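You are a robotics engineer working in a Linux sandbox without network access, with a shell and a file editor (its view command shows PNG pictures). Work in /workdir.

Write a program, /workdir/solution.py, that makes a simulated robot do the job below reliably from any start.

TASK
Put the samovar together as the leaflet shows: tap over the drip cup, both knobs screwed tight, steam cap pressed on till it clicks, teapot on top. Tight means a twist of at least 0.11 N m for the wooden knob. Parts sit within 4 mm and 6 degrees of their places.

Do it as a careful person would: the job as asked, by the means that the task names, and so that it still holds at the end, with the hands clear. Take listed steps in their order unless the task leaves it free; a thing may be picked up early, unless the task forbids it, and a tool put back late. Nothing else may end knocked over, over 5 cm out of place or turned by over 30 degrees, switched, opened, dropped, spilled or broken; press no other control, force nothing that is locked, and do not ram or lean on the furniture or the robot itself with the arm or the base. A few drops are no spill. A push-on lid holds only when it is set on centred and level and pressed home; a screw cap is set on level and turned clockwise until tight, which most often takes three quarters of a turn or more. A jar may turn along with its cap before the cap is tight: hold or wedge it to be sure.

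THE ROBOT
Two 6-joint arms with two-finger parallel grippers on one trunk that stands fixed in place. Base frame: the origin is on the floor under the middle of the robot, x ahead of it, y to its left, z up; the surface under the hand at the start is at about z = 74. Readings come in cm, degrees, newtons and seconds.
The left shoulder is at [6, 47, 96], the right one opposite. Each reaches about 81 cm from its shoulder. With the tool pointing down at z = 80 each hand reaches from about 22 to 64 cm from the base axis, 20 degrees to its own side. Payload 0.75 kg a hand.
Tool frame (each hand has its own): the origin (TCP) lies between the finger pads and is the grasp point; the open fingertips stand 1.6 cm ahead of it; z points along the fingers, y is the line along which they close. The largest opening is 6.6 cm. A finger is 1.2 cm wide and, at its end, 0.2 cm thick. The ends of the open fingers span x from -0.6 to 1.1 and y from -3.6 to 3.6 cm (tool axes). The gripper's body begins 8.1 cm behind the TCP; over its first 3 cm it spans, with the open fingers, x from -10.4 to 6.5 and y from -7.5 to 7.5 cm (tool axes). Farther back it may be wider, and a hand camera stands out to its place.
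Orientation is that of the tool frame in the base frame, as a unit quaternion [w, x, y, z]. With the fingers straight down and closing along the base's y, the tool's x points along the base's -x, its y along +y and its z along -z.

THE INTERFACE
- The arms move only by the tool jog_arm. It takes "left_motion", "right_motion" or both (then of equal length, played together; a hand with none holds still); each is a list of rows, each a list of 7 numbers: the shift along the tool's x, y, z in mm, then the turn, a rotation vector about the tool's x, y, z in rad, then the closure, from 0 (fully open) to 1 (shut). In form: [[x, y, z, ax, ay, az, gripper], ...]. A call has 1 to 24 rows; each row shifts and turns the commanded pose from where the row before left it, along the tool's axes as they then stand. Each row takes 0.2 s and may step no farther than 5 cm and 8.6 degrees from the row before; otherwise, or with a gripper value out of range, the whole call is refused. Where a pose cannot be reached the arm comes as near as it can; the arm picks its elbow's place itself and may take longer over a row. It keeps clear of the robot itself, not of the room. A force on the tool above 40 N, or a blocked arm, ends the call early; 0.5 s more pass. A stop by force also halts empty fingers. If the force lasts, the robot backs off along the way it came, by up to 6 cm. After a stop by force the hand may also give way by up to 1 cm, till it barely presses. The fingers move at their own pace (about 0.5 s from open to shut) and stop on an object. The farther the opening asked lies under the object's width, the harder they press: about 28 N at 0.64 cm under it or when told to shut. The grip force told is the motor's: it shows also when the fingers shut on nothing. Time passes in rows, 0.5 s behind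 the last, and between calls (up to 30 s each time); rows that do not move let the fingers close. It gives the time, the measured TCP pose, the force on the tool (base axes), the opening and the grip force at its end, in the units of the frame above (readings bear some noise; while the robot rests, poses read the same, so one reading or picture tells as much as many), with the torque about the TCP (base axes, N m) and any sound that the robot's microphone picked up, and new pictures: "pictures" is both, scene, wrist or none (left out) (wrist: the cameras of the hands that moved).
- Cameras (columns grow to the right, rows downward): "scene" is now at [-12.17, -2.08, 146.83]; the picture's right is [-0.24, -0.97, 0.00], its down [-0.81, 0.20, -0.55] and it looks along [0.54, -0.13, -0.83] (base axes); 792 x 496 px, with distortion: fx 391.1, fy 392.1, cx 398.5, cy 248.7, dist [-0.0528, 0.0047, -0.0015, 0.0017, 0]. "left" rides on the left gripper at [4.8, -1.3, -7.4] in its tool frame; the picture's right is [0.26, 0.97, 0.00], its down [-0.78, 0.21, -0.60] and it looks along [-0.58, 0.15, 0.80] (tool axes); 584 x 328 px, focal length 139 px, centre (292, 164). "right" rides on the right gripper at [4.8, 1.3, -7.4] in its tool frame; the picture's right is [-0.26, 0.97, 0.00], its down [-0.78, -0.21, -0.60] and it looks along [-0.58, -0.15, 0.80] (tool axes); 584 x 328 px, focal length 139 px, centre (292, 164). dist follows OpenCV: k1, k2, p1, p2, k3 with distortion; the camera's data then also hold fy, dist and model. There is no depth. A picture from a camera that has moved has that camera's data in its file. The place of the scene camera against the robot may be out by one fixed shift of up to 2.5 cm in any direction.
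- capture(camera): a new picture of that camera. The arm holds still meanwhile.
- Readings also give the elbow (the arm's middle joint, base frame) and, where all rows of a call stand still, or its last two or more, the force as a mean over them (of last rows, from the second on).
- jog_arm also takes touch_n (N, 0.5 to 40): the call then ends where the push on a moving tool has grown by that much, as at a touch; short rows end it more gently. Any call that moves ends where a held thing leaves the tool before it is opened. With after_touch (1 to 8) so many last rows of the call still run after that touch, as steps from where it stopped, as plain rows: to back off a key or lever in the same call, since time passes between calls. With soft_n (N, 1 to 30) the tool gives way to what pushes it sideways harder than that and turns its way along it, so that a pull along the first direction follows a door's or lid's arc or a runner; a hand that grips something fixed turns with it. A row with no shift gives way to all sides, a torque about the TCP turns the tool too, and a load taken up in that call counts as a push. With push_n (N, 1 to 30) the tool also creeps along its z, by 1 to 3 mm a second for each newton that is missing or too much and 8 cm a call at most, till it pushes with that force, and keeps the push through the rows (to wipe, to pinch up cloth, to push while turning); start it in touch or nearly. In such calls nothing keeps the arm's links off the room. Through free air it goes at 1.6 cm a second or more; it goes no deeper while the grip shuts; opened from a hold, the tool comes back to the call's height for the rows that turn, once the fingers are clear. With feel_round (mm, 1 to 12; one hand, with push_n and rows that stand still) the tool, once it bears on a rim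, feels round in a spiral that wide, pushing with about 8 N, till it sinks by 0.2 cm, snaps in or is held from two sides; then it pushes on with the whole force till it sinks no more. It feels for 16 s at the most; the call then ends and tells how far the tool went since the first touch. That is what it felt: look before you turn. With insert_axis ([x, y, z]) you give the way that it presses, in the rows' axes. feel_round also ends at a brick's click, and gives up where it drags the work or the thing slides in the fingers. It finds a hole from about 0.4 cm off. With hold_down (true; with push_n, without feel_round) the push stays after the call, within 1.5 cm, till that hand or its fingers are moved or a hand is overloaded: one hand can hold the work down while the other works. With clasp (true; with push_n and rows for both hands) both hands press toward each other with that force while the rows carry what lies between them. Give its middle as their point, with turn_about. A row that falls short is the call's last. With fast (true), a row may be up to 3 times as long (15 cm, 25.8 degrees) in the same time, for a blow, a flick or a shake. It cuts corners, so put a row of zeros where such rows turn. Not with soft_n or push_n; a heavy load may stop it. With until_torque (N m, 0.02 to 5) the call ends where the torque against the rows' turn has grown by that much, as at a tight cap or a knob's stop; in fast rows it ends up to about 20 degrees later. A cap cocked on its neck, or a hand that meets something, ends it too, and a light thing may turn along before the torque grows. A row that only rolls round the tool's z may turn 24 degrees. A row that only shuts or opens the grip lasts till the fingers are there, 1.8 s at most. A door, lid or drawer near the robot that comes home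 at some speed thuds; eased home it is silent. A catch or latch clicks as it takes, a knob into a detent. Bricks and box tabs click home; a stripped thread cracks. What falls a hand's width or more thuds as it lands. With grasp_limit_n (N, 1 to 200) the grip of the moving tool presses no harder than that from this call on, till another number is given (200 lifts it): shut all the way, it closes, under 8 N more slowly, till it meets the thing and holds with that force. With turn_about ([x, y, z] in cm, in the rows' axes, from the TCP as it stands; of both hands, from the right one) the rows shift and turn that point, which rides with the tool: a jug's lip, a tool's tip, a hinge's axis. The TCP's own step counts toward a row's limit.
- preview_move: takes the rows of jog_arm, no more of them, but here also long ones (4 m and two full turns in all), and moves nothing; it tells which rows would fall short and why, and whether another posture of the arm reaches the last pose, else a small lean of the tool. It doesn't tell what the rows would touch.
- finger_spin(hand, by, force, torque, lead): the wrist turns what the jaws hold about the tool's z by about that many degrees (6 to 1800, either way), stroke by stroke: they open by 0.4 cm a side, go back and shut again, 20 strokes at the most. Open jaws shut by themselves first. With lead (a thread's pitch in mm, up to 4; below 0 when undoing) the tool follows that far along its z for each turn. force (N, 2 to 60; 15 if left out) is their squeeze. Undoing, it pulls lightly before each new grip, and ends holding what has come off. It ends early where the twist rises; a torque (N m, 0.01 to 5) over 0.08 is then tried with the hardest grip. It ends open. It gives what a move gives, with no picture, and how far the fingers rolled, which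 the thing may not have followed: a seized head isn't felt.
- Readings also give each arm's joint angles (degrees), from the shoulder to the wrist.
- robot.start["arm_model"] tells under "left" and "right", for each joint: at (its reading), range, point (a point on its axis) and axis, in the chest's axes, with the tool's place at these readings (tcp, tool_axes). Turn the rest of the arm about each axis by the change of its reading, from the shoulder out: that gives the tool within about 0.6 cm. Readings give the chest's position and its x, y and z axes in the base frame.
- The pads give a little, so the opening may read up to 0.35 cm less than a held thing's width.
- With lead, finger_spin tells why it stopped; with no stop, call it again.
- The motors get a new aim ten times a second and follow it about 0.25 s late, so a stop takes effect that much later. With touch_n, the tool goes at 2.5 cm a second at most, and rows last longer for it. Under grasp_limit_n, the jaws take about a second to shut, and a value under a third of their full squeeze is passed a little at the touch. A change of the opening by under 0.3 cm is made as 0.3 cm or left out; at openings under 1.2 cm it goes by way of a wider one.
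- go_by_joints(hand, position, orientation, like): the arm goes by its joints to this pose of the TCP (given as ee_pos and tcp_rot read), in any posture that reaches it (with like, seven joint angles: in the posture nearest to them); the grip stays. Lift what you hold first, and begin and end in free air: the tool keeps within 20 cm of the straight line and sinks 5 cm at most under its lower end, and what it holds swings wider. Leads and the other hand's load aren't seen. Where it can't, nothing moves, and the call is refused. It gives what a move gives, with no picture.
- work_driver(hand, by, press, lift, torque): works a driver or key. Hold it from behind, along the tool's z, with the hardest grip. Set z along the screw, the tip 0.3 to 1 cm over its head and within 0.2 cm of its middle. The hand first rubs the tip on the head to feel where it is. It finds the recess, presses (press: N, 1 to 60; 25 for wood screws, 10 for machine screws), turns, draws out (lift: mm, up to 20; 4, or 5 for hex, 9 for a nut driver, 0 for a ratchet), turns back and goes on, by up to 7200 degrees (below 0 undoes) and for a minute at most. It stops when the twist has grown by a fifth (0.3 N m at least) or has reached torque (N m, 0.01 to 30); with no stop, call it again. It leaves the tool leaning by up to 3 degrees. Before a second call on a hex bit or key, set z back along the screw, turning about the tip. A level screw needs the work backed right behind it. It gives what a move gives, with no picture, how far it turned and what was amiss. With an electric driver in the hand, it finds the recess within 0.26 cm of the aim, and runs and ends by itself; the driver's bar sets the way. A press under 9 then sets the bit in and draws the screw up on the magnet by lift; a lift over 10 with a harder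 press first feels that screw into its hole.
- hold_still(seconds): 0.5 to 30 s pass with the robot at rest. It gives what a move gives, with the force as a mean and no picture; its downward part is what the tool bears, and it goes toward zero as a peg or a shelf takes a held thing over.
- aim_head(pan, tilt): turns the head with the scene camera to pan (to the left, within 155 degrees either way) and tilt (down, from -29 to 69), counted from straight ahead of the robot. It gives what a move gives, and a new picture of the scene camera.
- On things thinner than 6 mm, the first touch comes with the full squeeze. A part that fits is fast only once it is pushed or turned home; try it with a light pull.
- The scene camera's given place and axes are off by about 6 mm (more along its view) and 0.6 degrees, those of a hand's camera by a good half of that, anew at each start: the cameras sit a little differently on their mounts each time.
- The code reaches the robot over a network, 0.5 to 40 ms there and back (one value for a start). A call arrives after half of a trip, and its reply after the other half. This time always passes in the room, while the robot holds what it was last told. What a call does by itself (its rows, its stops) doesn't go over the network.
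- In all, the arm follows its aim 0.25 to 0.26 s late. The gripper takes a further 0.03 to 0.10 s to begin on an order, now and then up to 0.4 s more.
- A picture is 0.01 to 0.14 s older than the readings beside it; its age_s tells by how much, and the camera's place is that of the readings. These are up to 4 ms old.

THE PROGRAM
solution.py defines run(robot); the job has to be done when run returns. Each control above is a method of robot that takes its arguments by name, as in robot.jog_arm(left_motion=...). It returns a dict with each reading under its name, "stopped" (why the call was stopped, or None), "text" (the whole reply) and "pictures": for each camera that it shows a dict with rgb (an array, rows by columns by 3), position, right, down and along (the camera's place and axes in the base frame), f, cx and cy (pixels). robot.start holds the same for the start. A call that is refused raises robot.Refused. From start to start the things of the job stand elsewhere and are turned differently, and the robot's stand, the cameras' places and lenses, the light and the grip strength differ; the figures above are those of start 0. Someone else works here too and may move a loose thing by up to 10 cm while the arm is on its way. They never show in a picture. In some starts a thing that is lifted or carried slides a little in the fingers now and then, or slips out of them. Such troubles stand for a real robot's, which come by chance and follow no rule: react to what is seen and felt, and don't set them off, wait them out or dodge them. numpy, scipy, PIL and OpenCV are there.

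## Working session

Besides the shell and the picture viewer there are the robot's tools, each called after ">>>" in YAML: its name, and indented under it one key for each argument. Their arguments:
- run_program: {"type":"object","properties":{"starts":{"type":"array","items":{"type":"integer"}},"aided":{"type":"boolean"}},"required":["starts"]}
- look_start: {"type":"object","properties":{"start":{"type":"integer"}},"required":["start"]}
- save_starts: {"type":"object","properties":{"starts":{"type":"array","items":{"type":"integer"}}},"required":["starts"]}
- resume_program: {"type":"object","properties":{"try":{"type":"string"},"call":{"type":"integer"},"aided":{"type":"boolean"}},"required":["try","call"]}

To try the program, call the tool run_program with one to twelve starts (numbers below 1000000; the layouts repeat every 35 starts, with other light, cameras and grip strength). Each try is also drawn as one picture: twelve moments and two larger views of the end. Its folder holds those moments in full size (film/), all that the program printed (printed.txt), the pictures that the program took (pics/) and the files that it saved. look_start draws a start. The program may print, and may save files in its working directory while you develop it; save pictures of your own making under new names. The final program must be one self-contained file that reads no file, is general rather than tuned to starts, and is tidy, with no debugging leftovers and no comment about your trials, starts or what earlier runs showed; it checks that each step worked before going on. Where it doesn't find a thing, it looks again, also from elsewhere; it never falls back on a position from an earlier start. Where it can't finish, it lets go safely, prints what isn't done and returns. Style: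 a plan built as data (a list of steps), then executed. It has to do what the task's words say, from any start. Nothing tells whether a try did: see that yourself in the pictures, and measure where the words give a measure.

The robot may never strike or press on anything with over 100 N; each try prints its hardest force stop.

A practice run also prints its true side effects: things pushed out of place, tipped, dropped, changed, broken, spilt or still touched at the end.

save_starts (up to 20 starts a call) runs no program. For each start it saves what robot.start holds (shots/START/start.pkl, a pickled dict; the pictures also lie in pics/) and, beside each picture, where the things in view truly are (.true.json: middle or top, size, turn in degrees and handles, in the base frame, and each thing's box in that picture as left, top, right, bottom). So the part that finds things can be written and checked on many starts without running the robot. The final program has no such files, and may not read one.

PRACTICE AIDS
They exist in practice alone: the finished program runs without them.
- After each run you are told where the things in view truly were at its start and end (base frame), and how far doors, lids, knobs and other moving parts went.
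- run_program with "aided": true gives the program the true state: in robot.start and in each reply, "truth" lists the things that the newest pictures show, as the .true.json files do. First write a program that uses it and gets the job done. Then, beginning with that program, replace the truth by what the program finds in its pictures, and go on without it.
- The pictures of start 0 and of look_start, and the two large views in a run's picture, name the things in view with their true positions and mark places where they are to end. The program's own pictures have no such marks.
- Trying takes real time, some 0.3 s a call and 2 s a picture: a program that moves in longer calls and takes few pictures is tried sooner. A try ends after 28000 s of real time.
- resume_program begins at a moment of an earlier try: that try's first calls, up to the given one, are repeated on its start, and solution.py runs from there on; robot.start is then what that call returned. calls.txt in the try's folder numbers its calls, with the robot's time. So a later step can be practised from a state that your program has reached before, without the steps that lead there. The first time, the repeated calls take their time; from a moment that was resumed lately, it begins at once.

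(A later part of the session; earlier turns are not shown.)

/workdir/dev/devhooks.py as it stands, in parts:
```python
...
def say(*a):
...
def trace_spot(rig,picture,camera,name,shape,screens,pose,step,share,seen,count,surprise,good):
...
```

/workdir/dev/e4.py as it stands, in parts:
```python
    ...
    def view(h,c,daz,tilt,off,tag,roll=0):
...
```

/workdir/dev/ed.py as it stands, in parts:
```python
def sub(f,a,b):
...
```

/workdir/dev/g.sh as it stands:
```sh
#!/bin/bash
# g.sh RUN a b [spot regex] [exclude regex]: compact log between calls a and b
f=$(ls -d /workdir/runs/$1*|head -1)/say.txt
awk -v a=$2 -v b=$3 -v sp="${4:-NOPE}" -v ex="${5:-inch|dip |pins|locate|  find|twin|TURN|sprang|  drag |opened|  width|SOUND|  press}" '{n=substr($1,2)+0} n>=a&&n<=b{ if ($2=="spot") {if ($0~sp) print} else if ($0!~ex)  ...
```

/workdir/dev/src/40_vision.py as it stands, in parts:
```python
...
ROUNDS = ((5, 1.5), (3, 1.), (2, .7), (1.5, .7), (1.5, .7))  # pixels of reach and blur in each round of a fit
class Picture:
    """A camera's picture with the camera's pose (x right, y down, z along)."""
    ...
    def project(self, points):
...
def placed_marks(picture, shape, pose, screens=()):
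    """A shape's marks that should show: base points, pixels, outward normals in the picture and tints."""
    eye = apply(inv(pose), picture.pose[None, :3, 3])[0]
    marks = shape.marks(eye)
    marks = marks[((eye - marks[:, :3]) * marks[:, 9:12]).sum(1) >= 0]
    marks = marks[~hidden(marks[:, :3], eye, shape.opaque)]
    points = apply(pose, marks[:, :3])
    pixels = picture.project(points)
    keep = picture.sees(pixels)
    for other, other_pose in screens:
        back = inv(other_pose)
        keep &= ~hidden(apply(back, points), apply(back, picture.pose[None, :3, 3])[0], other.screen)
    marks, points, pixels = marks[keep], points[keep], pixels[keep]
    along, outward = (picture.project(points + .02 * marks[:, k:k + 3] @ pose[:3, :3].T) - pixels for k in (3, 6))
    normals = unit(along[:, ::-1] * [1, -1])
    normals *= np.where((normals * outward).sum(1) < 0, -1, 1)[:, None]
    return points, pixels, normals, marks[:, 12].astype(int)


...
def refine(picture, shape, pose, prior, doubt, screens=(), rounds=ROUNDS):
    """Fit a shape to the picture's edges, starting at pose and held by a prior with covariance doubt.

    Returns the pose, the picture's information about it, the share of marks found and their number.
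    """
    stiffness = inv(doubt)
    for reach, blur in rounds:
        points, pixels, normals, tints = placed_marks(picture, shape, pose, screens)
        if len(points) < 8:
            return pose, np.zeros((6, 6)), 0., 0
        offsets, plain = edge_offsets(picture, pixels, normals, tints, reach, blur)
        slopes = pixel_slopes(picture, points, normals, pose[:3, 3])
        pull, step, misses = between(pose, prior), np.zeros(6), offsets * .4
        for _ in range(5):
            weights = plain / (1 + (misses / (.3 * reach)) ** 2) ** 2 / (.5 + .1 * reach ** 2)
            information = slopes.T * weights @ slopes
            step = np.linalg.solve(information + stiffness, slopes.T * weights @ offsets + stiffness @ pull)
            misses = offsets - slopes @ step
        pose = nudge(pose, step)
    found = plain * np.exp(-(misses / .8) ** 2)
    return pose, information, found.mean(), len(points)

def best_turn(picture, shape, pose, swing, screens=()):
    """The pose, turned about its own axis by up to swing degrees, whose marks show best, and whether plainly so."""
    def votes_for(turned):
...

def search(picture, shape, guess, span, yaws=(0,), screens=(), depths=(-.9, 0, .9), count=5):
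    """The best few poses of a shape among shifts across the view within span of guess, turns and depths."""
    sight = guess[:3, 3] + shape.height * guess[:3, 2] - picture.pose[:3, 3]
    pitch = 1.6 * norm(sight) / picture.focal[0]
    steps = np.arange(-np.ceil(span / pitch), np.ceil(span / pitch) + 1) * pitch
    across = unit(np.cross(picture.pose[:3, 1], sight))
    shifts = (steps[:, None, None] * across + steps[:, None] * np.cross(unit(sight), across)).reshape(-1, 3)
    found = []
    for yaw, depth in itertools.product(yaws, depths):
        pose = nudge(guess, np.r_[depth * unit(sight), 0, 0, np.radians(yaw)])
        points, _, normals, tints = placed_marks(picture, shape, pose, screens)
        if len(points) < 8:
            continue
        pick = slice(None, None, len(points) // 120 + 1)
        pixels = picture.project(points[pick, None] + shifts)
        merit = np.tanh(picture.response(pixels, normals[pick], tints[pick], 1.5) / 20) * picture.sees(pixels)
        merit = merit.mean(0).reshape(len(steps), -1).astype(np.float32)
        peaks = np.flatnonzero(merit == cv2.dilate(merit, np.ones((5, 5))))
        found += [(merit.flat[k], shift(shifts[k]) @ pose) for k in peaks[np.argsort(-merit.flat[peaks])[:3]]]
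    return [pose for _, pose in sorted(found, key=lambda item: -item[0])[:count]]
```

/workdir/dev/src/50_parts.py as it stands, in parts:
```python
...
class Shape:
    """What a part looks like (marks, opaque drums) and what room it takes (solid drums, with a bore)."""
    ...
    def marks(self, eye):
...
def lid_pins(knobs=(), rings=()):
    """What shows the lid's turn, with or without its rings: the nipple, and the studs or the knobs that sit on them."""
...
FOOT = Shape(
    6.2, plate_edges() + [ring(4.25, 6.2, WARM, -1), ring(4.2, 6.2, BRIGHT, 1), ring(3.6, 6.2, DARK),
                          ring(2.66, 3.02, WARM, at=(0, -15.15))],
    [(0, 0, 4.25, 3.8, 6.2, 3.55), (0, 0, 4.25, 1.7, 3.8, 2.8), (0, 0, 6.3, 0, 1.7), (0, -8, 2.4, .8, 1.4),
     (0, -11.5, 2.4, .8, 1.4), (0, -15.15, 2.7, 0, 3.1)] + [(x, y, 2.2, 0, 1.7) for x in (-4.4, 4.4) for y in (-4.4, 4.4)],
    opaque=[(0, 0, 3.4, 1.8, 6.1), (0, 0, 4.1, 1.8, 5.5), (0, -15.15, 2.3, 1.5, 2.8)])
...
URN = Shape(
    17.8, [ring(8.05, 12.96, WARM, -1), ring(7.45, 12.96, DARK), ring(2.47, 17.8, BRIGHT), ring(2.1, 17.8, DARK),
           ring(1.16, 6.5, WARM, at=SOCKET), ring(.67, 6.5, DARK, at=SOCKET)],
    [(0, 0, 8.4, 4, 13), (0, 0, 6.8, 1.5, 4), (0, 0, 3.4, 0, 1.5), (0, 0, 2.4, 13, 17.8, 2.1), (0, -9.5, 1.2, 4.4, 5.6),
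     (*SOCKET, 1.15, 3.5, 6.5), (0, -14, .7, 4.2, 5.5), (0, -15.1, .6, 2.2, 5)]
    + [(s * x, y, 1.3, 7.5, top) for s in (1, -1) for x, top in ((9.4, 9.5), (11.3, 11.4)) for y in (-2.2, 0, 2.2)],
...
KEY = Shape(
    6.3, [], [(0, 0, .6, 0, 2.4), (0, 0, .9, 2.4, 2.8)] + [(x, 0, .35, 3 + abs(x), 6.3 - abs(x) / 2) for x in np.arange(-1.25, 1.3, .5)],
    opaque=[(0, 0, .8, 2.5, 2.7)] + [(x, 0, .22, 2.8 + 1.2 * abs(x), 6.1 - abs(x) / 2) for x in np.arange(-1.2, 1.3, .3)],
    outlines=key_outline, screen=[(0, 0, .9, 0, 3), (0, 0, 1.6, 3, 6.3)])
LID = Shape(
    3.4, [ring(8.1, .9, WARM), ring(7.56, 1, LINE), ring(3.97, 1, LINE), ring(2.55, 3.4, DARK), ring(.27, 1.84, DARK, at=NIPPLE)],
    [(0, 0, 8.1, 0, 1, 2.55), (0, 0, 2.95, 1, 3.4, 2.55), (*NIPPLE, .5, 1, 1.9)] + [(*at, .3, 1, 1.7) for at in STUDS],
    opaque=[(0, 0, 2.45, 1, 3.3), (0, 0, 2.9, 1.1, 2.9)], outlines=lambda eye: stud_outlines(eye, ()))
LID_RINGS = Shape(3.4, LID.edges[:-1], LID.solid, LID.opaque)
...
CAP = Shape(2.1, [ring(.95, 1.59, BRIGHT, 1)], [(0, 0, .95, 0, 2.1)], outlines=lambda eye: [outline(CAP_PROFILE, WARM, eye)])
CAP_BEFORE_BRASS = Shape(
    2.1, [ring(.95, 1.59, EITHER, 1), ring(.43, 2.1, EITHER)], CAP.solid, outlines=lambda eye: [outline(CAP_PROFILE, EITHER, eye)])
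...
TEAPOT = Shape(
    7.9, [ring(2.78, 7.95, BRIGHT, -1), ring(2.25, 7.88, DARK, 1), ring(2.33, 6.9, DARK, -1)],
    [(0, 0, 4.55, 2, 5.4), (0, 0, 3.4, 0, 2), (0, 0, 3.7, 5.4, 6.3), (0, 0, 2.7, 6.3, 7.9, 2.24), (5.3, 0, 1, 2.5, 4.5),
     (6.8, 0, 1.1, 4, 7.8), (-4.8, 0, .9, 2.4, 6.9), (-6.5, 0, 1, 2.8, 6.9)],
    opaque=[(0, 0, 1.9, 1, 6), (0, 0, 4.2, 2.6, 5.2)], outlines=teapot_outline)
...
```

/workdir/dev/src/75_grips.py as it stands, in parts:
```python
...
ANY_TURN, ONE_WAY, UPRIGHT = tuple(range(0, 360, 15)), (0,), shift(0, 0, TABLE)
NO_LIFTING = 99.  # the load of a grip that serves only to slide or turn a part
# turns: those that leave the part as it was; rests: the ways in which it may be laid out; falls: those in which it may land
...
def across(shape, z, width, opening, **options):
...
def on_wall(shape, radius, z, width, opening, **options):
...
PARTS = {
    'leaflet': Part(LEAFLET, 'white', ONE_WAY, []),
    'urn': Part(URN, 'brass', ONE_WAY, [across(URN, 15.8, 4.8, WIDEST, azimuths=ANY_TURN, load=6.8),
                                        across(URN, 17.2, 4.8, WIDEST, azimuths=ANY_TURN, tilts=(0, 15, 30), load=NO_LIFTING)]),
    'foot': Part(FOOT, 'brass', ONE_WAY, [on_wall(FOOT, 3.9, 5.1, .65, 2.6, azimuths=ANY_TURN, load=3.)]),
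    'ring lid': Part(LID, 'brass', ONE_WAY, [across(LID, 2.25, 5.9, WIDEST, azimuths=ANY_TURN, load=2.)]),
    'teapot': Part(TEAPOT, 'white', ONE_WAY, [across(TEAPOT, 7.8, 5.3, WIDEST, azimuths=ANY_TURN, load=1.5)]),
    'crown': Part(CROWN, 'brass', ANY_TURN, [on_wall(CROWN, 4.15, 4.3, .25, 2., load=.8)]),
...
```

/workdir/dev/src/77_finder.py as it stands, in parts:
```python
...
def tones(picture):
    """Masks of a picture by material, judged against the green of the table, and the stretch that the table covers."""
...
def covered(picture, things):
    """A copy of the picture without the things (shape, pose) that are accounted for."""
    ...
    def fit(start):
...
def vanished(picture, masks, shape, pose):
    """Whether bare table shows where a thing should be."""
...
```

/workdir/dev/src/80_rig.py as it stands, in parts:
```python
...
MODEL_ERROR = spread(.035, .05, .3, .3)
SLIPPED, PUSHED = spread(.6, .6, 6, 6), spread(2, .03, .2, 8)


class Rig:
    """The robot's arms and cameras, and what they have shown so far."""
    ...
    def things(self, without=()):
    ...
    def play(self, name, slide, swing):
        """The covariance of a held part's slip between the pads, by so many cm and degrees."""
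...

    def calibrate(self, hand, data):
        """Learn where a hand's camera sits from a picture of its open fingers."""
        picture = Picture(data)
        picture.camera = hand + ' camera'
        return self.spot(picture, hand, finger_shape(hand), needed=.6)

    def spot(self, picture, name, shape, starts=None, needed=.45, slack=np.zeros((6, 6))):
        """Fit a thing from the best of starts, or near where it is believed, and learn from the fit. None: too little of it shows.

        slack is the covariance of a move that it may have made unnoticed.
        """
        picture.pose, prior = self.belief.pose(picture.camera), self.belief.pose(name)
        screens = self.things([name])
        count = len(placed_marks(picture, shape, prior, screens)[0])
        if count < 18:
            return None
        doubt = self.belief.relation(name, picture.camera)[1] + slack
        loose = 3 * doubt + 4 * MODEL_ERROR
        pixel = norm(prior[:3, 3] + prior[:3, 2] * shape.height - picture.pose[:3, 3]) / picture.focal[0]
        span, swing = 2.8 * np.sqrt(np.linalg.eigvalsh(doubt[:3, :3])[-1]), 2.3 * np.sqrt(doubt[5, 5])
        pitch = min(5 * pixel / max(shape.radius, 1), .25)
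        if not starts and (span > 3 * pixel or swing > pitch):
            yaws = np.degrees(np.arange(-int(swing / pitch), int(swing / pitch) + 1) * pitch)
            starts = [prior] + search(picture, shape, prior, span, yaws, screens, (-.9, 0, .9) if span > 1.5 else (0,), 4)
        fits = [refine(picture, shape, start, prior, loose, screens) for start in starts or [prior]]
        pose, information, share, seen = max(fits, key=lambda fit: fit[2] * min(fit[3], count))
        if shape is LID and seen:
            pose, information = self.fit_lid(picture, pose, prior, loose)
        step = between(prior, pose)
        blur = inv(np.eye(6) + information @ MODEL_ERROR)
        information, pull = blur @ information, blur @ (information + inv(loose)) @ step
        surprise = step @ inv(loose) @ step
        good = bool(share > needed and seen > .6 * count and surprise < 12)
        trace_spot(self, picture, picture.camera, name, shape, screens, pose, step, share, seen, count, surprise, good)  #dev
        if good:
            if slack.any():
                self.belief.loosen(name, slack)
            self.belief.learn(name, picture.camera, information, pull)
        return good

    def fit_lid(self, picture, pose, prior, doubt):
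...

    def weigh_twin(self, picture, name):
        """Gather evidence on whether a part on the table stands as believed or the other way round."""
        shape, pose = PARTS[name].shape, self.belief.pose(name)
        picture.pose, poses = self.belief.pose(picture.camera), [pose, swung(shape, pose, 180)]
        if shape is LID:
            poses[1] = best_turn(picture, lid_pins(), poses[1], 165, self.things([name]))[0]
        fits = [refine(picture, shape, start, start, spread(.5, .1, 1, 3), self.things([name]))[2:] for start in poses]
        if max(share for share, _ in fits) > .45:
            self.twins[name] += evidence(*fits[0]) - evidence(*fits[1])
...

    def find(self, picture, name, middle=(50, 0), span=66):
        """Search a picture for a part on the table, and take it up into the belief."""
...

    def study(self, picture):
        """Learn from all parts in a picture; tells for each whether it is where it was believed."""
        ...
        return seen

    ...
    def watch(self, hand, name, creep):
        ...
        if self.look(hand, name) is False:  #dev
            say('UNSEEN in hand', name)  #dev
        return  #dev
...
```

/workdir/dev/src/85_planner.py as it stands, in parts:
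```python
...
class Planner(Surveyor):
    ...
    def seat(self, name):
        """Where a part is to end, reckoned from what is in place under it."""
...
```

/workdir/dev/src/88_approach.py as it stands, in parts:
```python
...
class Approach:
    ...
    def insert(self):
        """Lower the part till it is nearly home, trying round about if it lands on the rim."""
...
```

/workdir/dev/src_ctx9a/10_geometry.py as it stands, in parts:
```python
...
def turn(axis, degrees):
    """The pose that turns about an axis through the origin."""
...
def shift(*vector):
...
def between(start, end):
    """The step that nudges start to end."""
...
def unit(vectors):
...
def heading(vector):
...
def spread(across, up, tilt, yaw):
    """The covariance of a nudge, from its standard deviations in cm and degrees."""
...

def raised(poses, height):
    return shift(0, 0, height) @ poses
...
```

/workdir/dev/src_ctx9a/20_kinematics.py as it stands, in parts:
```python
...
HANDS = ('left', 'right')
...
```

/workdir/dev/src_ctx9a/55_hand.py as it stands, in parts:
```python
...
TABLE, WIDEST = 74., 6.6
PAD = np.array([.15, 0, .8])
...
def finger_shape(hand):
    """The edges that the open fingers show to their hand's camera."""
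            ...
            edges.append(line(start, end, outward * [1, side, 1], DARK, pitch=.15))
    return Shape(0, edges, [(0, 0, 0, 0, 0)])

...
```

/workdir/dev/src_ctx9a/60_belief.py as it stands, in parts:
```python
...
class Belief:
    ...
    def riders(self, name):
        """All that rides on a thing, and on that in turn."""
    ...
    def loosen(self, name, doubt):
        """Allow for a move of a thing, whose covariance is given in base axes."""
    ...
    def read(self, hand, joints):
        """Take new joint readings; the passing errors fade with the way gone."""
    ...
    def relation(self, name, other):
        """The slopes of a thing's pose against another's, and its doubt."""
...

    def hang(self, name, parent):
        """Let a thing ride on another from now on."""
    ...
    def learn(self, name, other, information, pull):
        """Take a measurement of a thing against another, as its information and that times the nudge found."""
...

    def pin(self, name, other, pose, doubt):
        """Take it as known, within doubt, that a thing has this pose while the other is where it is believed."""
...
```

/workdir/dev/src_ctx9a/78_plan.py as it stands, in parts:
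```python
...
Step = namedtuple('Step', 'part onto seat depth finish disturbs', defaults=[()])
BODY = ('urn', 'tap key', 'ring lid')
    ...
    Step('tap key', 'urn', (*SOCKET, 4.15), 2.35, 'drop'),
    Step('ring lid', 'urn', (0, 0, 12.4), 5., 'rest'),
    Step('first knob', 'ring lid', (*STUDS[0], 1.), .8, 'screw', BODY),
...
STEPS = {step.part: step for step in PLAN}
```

```bash
cd /workdir/dev; cat uy2.py; cat pr.py
```

```text
exec(open('lib.py').read())
S=PARTS[sys.argv[1]].shape;rng=np.random.default_rng(0);R=[]
for run,i,h,data,cp,free,others,pose,yaw in pickle.load(open('/tmp/uy.pkl','rb')):
    p=Picture(data,cp);p.free=np.unpackbits(free)[:p.free.size].reshape(p.free.shape);scr=[(PARTS[n].shape,g) for n,g in others]
    start=pose@turn(Z,rng.uniform(-8,8));F=[]
    for g in start@turn(Z,np.arange(-16,17,4)):
        f,_,sh,n=refine(p,S,g,g,spread(.15,.15,.5,2),scr,ROUNDS[1:4]);F.append((n*(sh-.3),wrap(heading(f[:3,0])-yaw),n))
    F=np.array(F);b=F[F[:,0].argmax()];m=b[0]-F[abs(F[:,1]-b[1])>3,0].max()
    R.append((h=='scene',m,b[1],b[2],run,i))
R=np.array(R,float)
for sc in (0,1):
    r=R[R[:,0]==sc]
    for lo,hi in ((0,2),(2,4),(4,6),(6,9),(9,14),(14,999)):
        q=r[(r[:,1]>=lo)&(r[:,1]<hi)];ok=abs(q[:,2])<3
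        print('scene' if sc else 'wrist',lo,hi,len(q),'rms %.1f'%np.sqrt((q[ok,2]**2).mean()) if ok.any() else '','wrong',(~ok).sum(),[tuple(map(int,x[2:])) for x in q[~ok]][:4] if lo>3 else '')
import glob,re,sys
for d in sorted(glob.glob('/workdir/runs/027*')+glob.glob('/workdir/runs/03[1-9]*')):
    try: T=open(d+'/say.txt').read().split('\n')
    except: continue
    cur=[];leg=None
    for l in T+['LEG']:
        m=re.search(r'LEG steam cap (\S+).*tilt (\S+)',l)
        if m: leg=m[1][0]+m[2]
        m=re.search(r'  press (\S+) (\S+)',l)
        if m: cur.append((float(m[1]),float(m[2])))
        elif cur and 'SOUND' not in l:
            if len(sys.argv)<2 or d.split('/')[-1].startswith(sys.argv[1]): print(d[-3:],leg,'FAIL' if 'TROUBLE' in l else 'ok',' '.join(f'{f:.0f}' for f,z in cur),'| dz %.2f'%(cur[0][1]-cur[-1][1]))
            cur=[]
```

```bash
cd /workdir/dev; grep -c "" ../runs/031*/say.txt | head -3; grep -h "UNSEEN" ../runs/031*/say.txt ../runs/027*/say.txt | awk '{print $5,$6}' | sort | uniq -c; for f in ../runs/031*/say.txt; do echo $(echo $f | sed 's/.*start//; s/.say.txt//') $(grep "UNSEEN" $f | grep -E "urn|ring lid|teapot$|crown" | sed 's/UNSEEN in hand//' | tr '\n' ' '); done; python3 fin.py 031; python3 pr.py 031
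```

```text
../runs/031_start142/say.txt:977
../runs/031_start147/say.txt:803
../runs/031_start149/say.txt:1343
      6 ash pan
     34 first knob
     30 second knob
     23 steam cap
     21 tap key
      1 teapot lid
     14 urn 
142
147 [243] urn [245] urn
149
150
151
153 [333] urn [364] urn [366] urn [437] urn [508] urn [579] urn [646] urn [685] urn [687] urn
154
155
156
158
159
173 [372] urn [374] urn
142 urn/foot 0.09 z0.0 y-2 t0 | ap key/urn 0.03 z-0.0 y-179 t0 | ng lid/urn 0.19 z-0.0 y-0 t0 | crown/ lid 42.86 z-21.2 y53 t0 | teapot/rown 21.46 z-3.2 y-72 t0 | teapot/urn 42.29 z-8.6 y-19 t0 | ot lid/apot 19.35 z-7.3 y-98 t0
147 urn/foot 13.24 z-6.5 y-79 t42 | ap key/urn 24.96 z-3.1 y108 t0 | ng lid/urn 28.13 z-11.3 y58 t0 | crown/ lid 18.87 z-3.4 y-21 t0 | teapot/rown 15.81 z-3.2 y-125 t0 | teapot/urn 52.81 z-2.1 y-88 t0 | ot lid/apot 14.70 z-7.3 y-107 t0
149 urn/foot 0.13 z0.0 y0 t0 | ap key/urn 0.05 z-0.0 y0 t0 | ng lid/urn 0.16 z-0.0 y1 t0 | crown/ lid 0.00 z-0.0 y37 t0 | teapot/rown 0.41 z0.0 y-37 t0 | teapot/urn 0.53 z15.8 y1 t0 | ot lid/apot 0.00 z-0.1 y49 t0
150 urn/foot 0.05 z-0.0 y-4 t0 | ap key/urn 0.13 z0.0 y3 t0 | ng lid/urn 0.17 z0.0 y-31 t0 | crown/ lid 37.36 z-21.2 y-174 t0 | teapot/rown 22.80 z-3.2 y101 t0 | teapot/urn 38.92 z-8.6 y-104 t0 | ot lid/apot 16.12 z-7.3 y122 t0
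151 urn/foot 0.12 z-0.0 y-10 t0 | ap key/urn 0.15 z0.0 y-170 t0 | ng lid/urn 0.12 z0.0 y11 t0 | crown/ lid 0.20 z-0.0 y-104 t0 | teapot/rown 0.22 z0.0 y104 t0 | teapot/urn 0.39 z15.8 y11 t0 | ot lid/apot 0.10 z-0.1 y-111 t0
153 urn/foot 0.15 z-0.0 y-3 t0 | ap key/urn 0.06 z0.0 y1 t0 | ng lid/urn 0.21 z0.0 y-2 t0 | crown/ lid 0.20 z-0.0 y-24 t0 | teapot/rown 0.20 z0.0 y23 t0 | teapot/urn 0.18 z15.8 y-3 t0 | ot lid/apot 0.04 z-0.1 y-82 t0
154 urn/foot 26.47 z-5.4 y-122 t0 | ap key/urn 31.88 z-4.2 y124 t0 | ng lid/urn 41.84 z-12.4 y129 t0 | crown/ lid 17.61 z-3.4 y-120 t0 | teapot/rown 22.41 z-3.2 y155 t0 | teapot/urn 75.55 z-3.2 y164 t0 | ot lid/apot 33.31 z-7.3 y66 t0
155 urn/foot 0.10 z-0.0 y10 t0 | ap key/urn 5.11 z-6.6 y113 t104 | ng lid/urn 37.06 z-17.8 y166 t0 | crown/ lid 27.44 z-3.4 y124 t0 | teapot/rown 19.22 z-3.2 y-34 t0 | teapot/urn 47.80 z-8.6 y-104 t0 | ot lid/apot 12.45 z-7.3 y171 t0
156 urn/foot 0.16 z-0.0 y-3 t0 | ap key/urn 0.12 z0.0 y-179 t0 | ng lid/urn 0.31 z0.0 y-2 t0 | crown/ lid 0.30 z-0.0 y-19 t0 | teapot/rown 0.10 z0.0 y20 t0 | teapot/urn 0.06 z15.8 y-1 t0 | ot lid/apot 0.16 z-0.1 y-114 t0
158 urn/foot 29.71 z-5.4 y10 t0 | ap key/urn 30.10 z-4.2 y15 t0 | ng lid/urn 48.63 z-12.4 y134 t0 | crown/ lid 25.84 z-3.4 y-39 t0 | teapot/rown 20.85 z-3.2 y-156 t0 | teapot/urn 74.15 z-3.2 y-61 t0 | ot lid/apot 22.60 z-7.3 y-66 t0
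159 urn/foot 26.83 z-5.4 y-94 t0 | ap key/urn 30.21 z-4.2 y-110 t0 | ng lid/urn 43.80 z-12.4 y22 t0 | crown/ lid 18.93 z-3.4 y-113 t0 | teapot/rown 17.08 z-3.2 y-113 t0 | teapot/urn 63.89 z-3.2 y156 t0 | ot lid/apot 14.24 z-7.3 y-58 t0
173 urn/foot 13.73 z-6.5 y-28 t42 | ap key/urn 50.34 z-3.1 y77 t0 | ng lid/urn 25.08 z-11.3 y-95 t0 | crown/ lid 14.30 z-3.4 y-154 t0 | teapot/rown 16.23 z-3.2 y-4 t0 | teapot/urn 35.83 z-2.1 y107 t0 | ot lid/apot 19.45 z-7.3 y27 t0
142 r0 FAIL 3 5 7 9 10 12 13 14 14 15 16 18 21 20 22 21 27 | dz 0.60
142 r0 FAIL 3 3 7 7 9 12 14 16 15 15 16 17 18 19 20 22 23 | dz 0.42
142 r0 FAIL 1 3 4 6 9 11 11 12 14 14 15 15 16 17 19 20 22 | dz 0.84
149 r10 FAIL 0 7 4 5 8 12 10 11 12 11 12 14 16 17 18 19 21 | dz 0.64
149 r10 FAIL 3 5 5 11 10 11 12 12 12 14 16 16 18 19 20 21 24 | dz 0.43
149 r10 FAIL -0 1 5 6 10 13 11 12 13 12 13 16 17 17 20 20 22 | dz 0.63
149 r10 ok 1 3 4 7 8 11 11 12 12 | dz 0.44
151 l30 ok 3 4 7 7 10 12 13 14 15 15 15 | dz 0.39
153 r40 ok 4 6 7 8 10 12 13 14 14 14 16 17 | dz 0.20
156 r48 ok 2 4 5 7 9 11 11 12 14 15 15 16 17 18 | dz 0.17
```

```bash
cd /workdir/dev; cp -r src /tmp/src_before_ctx11; git -C /workdir status >/dev/null 2>&1 || true; diff -rq src /tmp/src_before_ctx11; grep -n "FLATS\|def spin" src/*.py; ./g.sh 031_start153 330 334 "spot urn"; ./g.sh 031_start153 362 367 "spot urn"; ./g.sh 031_start153 436 438 "spot urn"; ./g.sh 031_start153 684 688 "spot urn"
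```

```text
[333] spot urn BAD d23 sh0.43 n172/172 sur0.3 [0.11 -0.03 0.04] [-0.2 -0.7 0.9] tf [0.13 0.11 -0.1] yaw 7 tilt 0
[333] spot urn BAD d23 sh0.46 n172/173 sur0.6 [-0.07 0.04 0.14] [-0.2 -0.5 1.9] tf [0.26 0.06 -0.22] yaw 6 tilt 0
[333] spot urn BAD d23 sh0.45 n186/173 sur6.7 [-0.07 0.03 0.13] [-0.3 -0.4 6.9] tf [0.26 0.07 -0.22] yaw 1 tilt 0
[333] UNSEEN in hand urn
[333] in hand [0.09 -0.01 0. 0.05 -0.1 0.06] T c [57.8, 35.3, 86.1] tilt 0 yaw 156.0 be [-0.19 -0.1 0.08]
[364] spot urn BAD d22 sh0.14 n196/184 sur8.5 [0.89 -0.81 0.01] [-2.2 -1.3 -0.6] tf [0.74 -0.25 -0.73] yaw 15 tilt 13
[364] spot urn BAD d23 sh0.30 n182/184 sur5.9 [1.98 -2.01 0.11] [-6.7 -6.6 -0.2] tf [-0.36 0.95 -0.83] yaw 15 tilt 13
[364] spot urn BAD d23 sh0.38 n168/184 sur0.7 [2.56 -2.52 0.32] [-9.6 -9.6 0.9] tf [-0.93 1.46 -1.04] yaw 14 tilt 13
[364] UNSEEN in hand urn
[366] spot urn BAD d22 sh0.10 n190/184 sur2.4 [0.22 -0.17 0.12] [-1.2 -0. -0.1] tf [1.38 -0.84 -0.85] yaw 15 tilt 14
[366] spot urn BAD d23 sh0.18 n191/184 sur2.9 [1.48 -1.49 -0.04] [-4.4 -4. -0.4] tf [0.12 0.48 -0.69] yaw 15 tilt 14
[366] spot urn BAD d23 sh0.40 n167/184 sur0.8 [2.63 -2.58 0.36] [-9.8 -9.9 0.8] tf [-1.03 1.57 -1.09] yaw 14 tilt 14
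[366] UNSEEN in hand urn
[437] spot urn BAD d22 sh0.12 n188/184 sur11.9 [0.83 -0.71 0.32] [-2.2 -0.6 -1.2] tf [1. -0.72 -0.87] yaw 15 tilt 16
[437] spot urn BAD d22 sh0.10 n188/184 sur0.5 [0.32 -0.33 0.38] [-0.5 -0.7 -0.1] tf [1.51 -1.1 -0.93] yaw 14 tilt 16
[437] spot urn BAD d23 sh0.39 n164/184 sur1.8 [3.05 -3.12 0.78] [-11.9 -11.8 0.3] tf [-1.22 1.69 -1.33] yaw 14 tilt 16
[437] UNSEEN in hand urn
[685] spot urn BAD d22 sh0.38 n173/184 sur24.6 [2.19 1.72 0.98] [6.1 -7.8 -0.] tf [-0.52 -0.53 -0.63] yaw 15 tilt 10
[685] spot urn BAD d22 sh0.19 n180/184 sur4.0 [1.72 1.45 0.68] [4.9 -5.5 0.6] tf [-0.05 -0.26 -0.33] yaw 14 tilt 10
[685] spot urn BAD d22 sh0.22 n165/184 sur1.9 [2.4 1.96 0.93] [7.4 -9.1 -0.1] tf [-0.73 -0.77 -0.58] yaw 15 tilt 10
[685] UNSEEN in hand urn
[687] spot urn BAD d22 sh0.39 n173/184 sur24.2 [2.19 1.72 1.01] [6.2 -7.9 -0.] tf [-0.55 -0.63 -0.72] yaw 15 tilt 11
[687] spot urn BAD d22 sh0.14 n192/184 sur1.8 [1.2 1. 0.15] [2.1 -3.3 -0.5] tf [0.45 0.09 0.14] yaw 15 tilt 11
[687] spot urn BAD d22 sh0.12 n190/184 sur0.6 [1.05 0.85 0.28] [2.2 -2.4 0.3] tf [0.59 0.24 0.01] yaw 14 tilt 11
[687] UNSEEN in hand urn
[688] settled [0.29 -0.08 0.47 -0.31 -0.64 0.06] T c [54.3, 28.6, 83.7] tilt 11 yaw -6.0 be [-1.53 -1.13 -0.33]
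```

```bash
cd /workdir/dev; cat > /tmp/e1.py <<'E'
import sys; sys.path.insert(0,'/workdir/dev')
from ed import sub
# geometry
sub('10_geometry.py','''def raised(poses, height):''','''def along(*step):
    """The covariance of a nudge that goes one way only, from its standard deviation."""
    return np.outer(np.hstack(step), np.hstack(step))


def spin(pose, degrees):
    """The covariance of a turn about a pose's own z."""
    return along(0, 0, 0, pose[:3, 2] * np.radians(degrees))


def turn_from(pose, other):
    """Degrees by which the other pose is turned about this one's z."""
    return heading((inv(pose) @ other)[..., :3, 0])


def raised(poses, height):''')
sub('40_vision.py','''    along, outward = (picture.project(points + .02 * marks[:, k:k + 3] @ pose[:3, :3].T) - pixels for k in (3, 6))
    normals = unit(along[:, ::-1] * [1, -1])''','''    tangents, outward = (picture.project(points + .02 * marks[:, k:k + 3] @ pose[:3, :3].T) - pixels for k in (3, 6))
    normals = unit(tangents[:, ::-1] * [1, -1])''')
sub('40_vision.py','''    return pose, information, found.mean(), len(points)

def best_turn''','''    return pose, information, found.mean(), len(points)


def best_turn''')
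sub('40_vision.py','''def search(picture''','''def best_fitted_turn(picture, shape, pose, screens):
    """The best of the fits that start from turns about the shape's own axis, and whether it is plainly the best."""
    fits = [refine(picture, shape, start, start, spread(.15, .15, .5, 2), screens, ROUNDS[1:4])
            for start in pose @ turn(Z, range(-16, 17, 4))]
    poses, merits = np.array([fit[0] for fit in fits]), np.array([seen * (share - .3) for _, _, share, seen in fits])
    best = poses[merits.argmax()]
    return best, merits.max() > merits[abs(turn_from(best, poses)) > 3].max() + 4


def search(picture''')
sub('55_hand.py','''    return Shape(0, edges, [(0, 0, 0, 0, 0)])''','''    return Shape(0, edges, [(0, 0, WIDEST / 2, 0, 0)])''')
# belief
sub('60_belief.py','''    def pin(self, name, other, pose, doubt):''','''    def align(self, name, other, pose, error):
        """Take it as known, within error (degrees), that a thing is turned about its own axis as in this pose."""
        information = along(0, 0, 0, pose[:3, 2] / np.radians(error))
        self.learn(name, other, information, information @ between(self.pose(name), pose))

    def pin(self, name, other, pose, doubt):''')
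sub('60_belief.py','''    def hang(self, name, parent):''','''    def turn_doubt(self, name, other):
        """By how many degrees a thing's heading against another's is in doubt."""
        return np.degrees(np.sqrt(self.relation(name, other)[1][5, 5]))

    def hang(self, name, parent):''')
# grips
sub('75_grips.py','''NO_LIFTING = 99.''','''FLATS = ANY_TURN[1::2]  # the round parts have twelve sides, and keep their turn only in a grip on two of these
NO_LIFTING = 99.''')
sub('75_grips.py','''[across(URN, 15.8, 4.8, WIDEST, azimuths=ANY_TURN, load=6.8),
                                        across(URN, 17.2, 4.8, WIDEST, azimuths=ANY_TURN,''','''[across(URN, 15.8, 4.8, WIDEST, azimuths=FLATS, load=6.8),
                                        across(URN, 17.2, 4.8, WIDEST, azimuths=FLATS,''')
sub('75_grips.py','''[on_wall(FOOT, 3.9, 5.1, .65, 2.6, azimuths=ANY_TURN, load=3.)]),''','''[on_wall(FOOT, 3.9, 5.1, .6, 2.6, azimuths=FLATS, load=3.),
                                          on_wall(FOOT, 3.9, 5.8, .6, 2.6, azimuths=FLATS, load=3., drawback=2.)]),''')
sub('75_grips.py','''across(LID, 2.25, 5.9, WIDEST, azimuths=ANY_TURN''','''across(LID, 2.25, 5.8, WIDEST, azimuths=FLATS''')
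sub('75_grips.py','''across(TEAPOT, 7.8, 5.3, WIDEST, azimuths=ANY_TURN''','''across(TEAPOT, 7.8, 5.45, WIDEST, azimuths=FLATS''')
sub('78_plan.py','''    Step('ring lid', 'urn', (0, 0, 12.4), 5., 'rest'),''','''    Step('ring lid', 'urn', (0, 0, 12.4), 5., 'rest', BODY),''')

# rig
s=open('/workdir/dev/src/80_rig.py').read()
a=s.index('    def calibrate(self');b=s.index('    def weigh_twin')
s=s[:a]+'''    def calibrate(self, hand, data):
        """Learn where a hand's camera sits from a picture of its open fingers."""
        picture = Picture(data)
        picture.camera = hand + ' camera'
        self.spot(picture, hand, finger_shape(hand), needed=.6)

    def spot(self, picture, name, shape, starts=None, needed=SHOWN, slack=np.zeros((6, 6))):
        """Fit a thing from the best of starts, or near where it is believed; slack is the covariance of an unnoticed move.

        Returns the share of its marks that show, and learns from the fit if that is over needed. None: it is out of view.
        """
        picture.pose, prior = self.belief.pose(picture.camera), self.belief.pose(name)
        screens = self.things([name])
        count = len(placed_marks(picture, shape, prior, screens)[0])
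        if count < 18:
            return None
        doubt = self.belief.relation(name, picture.camera)[1]
        loose = 3 * (doubt + slack) + 4 * MODEL_ERROR
        fits = [refine(picture, shape, start, prior, loose, screens)
                for start in starts or likely_poses(picture, shape, prior, doubt + slack, screens)]
        pose, information, share, seen = max(fits, key=lambda fit: fit[2] * min(fit[3], count))
        error = MODEL_ERROR + along((prior - picture.pose)[:3, 3] * (.003 + .025 / shape.radius), 0, 0, 0)
        if shape is KEY:
            error = error + spin(prior, 5)
        if shape in (URN, LID, TEAPOT) and seen:
            looks, screens, turned, plain = self.find_turn(picture, name, pose, loose)
            if not plain:
                turned, error = pose, error + spin(prior, 50)
            elif abs(turn_from(prior, turned)) > 1.5 + 2.5 * np.degrees(np.sqrt(doubt[5, 5])):
                slack = slack + spin(prior, turn_from(prior, turned))
                loose = 3 * (doubt + slack) + 4 * MODEL_ERROR
            say('    turn', name, plain, f'{turn_from(prior, turned):.1f}')  #dev
            pose, information, share, seen = refine(picture, looks, turned, prior, loose, screens, ROUNDS[2:])
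        step = between(prior, pose)
        surprise = step @ inv(loose) @ step
        trace_spot(self, picture, picture.camera, name, shape, screens, pose, step, share, seen, count, surprise, share > needed and seen > .6 * count and surprise < 12)  #dev
        if seen < .6 * count or surprise > 12:
            return 0.
        if share > needed:
            blur = inv(np.eye(6) + information @ error)
            self.belief.loosen(name, slack)
            self.belief.learn(name, picture.camera, blur @ information, blur @ (information + inv(loose)) @ step)
        return share

    def find_turn(self, picture, name, pose, doubt):
        """For a nearly round part: the shape to fit, what may hide it, its pose as best turned, and whether plainly so."""
        shape = PARTS[name].shape
        if shape is not LID:
            return shape, self.things([name]), *best_fitted_turn(picture, shape, pose, self.things([name]))
        knobs = [knob for knob in self.fastened if STEPS[knob].finish == 'screw']
        studs, screens = [STEPS[knob].seat[:2] for knob in knobs], self.things([name, *knobs])
        turned, plain = best_turn(picture, lid_pins(studs), pose, np.clip(80 * np.sqrt(doubt[5, 5]), 16, 30), screens)
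        if plain:
            return lid_pins(studs, LID_RINGS.edges), screens, turned, True
        return LID_RINGS, self.things([name]), pose, False

'''+s[b:]
a=s.index('    def study(self')
s=s[:a]+'''    def gone(self, picture, name, share):
        """Whether a part on the table is plainly not where it was believed."""
        shape, pose, others = PARTS[name].shape, self.belief.pose(name), self.things([name])
        if shape is FOOT and share < .1 and 'urn' not in self.belief.riders(name):
            if len(placed_marks(picture, shape, pose, others)[0]) > 60:
                return True
        return share <= SHOWN and vanished(covered(picture, others), tones(picture), shape, pose)

    def study(self, picture):
        """Learn from all parts in a picture; tells for each the share of its marks that show where it was believed."""
        eye, zoom = picture.pose[:3, 3], picture.focal[0] / 139
        reach = {name: norm(self.belief.pose(name)[:3, 3] - eye) / zoom for name in self.known}
        order = sorted(self.known, key=lambda name: reach[name] / PARTS[name].shape.radius ** .5)
        shares = {name: self.spot(picture, name, PARTS[name].shape) for name in order if reach[name] < 25 + 5 * PARTS[name].shape.radius}
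        for name, share in shares.items():
            if share is None or self.belief.parents[name]:
                continue
            if self.gone(picture, name, share):
                say('VANISHED', name)  #dev
                shares[name] = float(self.find(picture, name, self.belief.pose(name)[:2, 3], 14))
            elif name in self.twins:
                self.weigh_twin(picture, name)
        return shares

    def look(self, source, name=None):
        """Learn from a new picture; tells whether the named part shows where it was believed or nearby. None: it is out of view."""
        picture = self.picture(source)
        share = self.study(picture).get(name)
        if share is None:
            return None
        if share > SHOWN or name not in self.known:
            return bool(share > SHOWN)
        shape, parent = PARTS[name].shape, self.belief.parents[name]
        if parent in HANDS:
            return self.spot_slipped(picture, name, share)
        if parent and shape.radius < SMALL and share > .33:
            return True
        if (self.spot(picture, name, shape, needed=.55, slack=SLIPPED if parent else PUSHED) or 0) > .55:
            return True
        return not parent and self.find(picture, name, self.belief.pose(name)[:2, 3], 14)

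    def spot_slipped(self, picture, name, share):
        """Whether a held part shows better than by this share once it is taken to have slid or swung between the pads."""
        shape, pose, pads = PARTS[name].shape, self.belief.pose(name), self.belief.pose(self.belief.parents[name]) @ shift(PAD)
        slides = np.array([shift(x, 0, z) for x, z in itertools.product((-.5, 0, .5), repeat=2)])
        guesses, needed = [(shape, slides, .4, 2)], .58
        if shape is CAP:
            guesses += [(CAP_BEFORE_BRASS, slides[[4]], .1, 1), (CAP_BEFORE_BRASS, slides, .4, 2)]
        if shape.radius > SMALL:
            guesses, needed = [(shape, np.vstack([slides, turn(Y, range(-32, 33, 4))]), .4, 16)], max(share + .08, .4)
        return any((self.spot(picture, name, looks, list(pads @ slips @ inv(pads) @ pose), needed, self.play(name, slide, swing)) or 0) > needed
                   for looks, slips, slide, swing in guesses)

    def watch(self, hand, name, creep):
        """Look at a held part, which may have crept by about so much in the fingers. False: a big one does not show."""
        self.belief.loosen(name, self.play(name, creep, 10 * creep))
        return self.look(hand, name) is not False or PARTS[name].shape.radius < SMALL or bool(self.look('scene', name))
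'''
s=s.replace('''SLIPPED, PUSHED = spread(.6, .6, 6, 6), spread(2, .03, .2, 8)
''','''SLIPPED, PUSHED = spread(.6, .6, 6, 6), spread(2, .03, .2, 8)
SHOWN = .45  # the share of its marks from which a part counts as seen
SMALL = 4.  # the radius under which a picture tells little of a part in the hand or on its seat
''')
open('/workdir/dev/src/80_rig.py','w').write(s)
s=open('/workdir/dev/src/40_vision.py').read()
s+='''

def likely_poses(picture, shape, prior, doubt, screens):
    """Where to start fits of a shape: at its prior, and where a search leads if that is in much doubt."""
    pixel = norm(prior[:3, 3] + prior[:3, 2] * shape.height - picture.pose[:3, 3]) / picture.focal[0]
    span, swing = 2.8 * np.sqrt(np.linalg.eigvalsh(doubt[:3, :3])[-1]), 2.3 * np.sqrt(doubt[5, 5])
    pitch = min(5 * pixel / max(shape.radius, 1), .25)
    if span < 3 * pixel and swing < pitch:
        return [prior]
    yaws = np.degrees(np.arange(-int(swing / pitch), int(swing / pitch) + 1) * pitch)
    return [prior] + search(picture, shape, prior, span, yaws, screens, (-.9, 0, .9) if span > 1.5 else (0,), 4)
'''
open('/workdir/dev/src/40_vision.py','w').write(s)
E
python3 /tmp/e1.py; grep -n "along" src/*.py | grep -v '"""\|#' | cut -c1-150
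```

```text
src/10_geometry.py:62:def along(*step):
src/10_geometry.py:69:    return along(0, 0, 0, pose[:3, 2] * np.radians(degrees))
src/30_marks.py:10:def mark(points, along, outward, facing, tint):
src/30_marks.py:11:    columns = [np.broadcast_to(column, points.shape) for column in (points, along, outward, facing)]
src/40_vision.py:16:            pose[:3, :3] = Rotation.from_matrix(np.c_[data['right'], data['down'], data['along']]).as_matrix()
src/60_belief.py:132:        information = along(0, 0, 0, pose[:3, 2] / np.radians(error))
src/77_finder.py:150:    along = np.linspace(-20, 20, 14)
src/77_finder.py:151:    face = apply(poses, np.array([(x, -9.65 + .45 * z, z) for x in along for z in (.5, 3)]))
src/77_finder.py:152:    front = apply(poses, np.array([(x, -10.6, 0) for x in along] + [(x, -9, 0) for x in (-24, -22.5, 22.5, 24)]))
src/80_rig.py:81:        error = MODEL_ERROR + along((prior - picture.pose)[:3, 3] * (.003 + .025 / shape.radius), 0, 0, 0)
src/90_hands.py:135:        The twist would turn the lid along, so the hand leans the other way as it grows.
```

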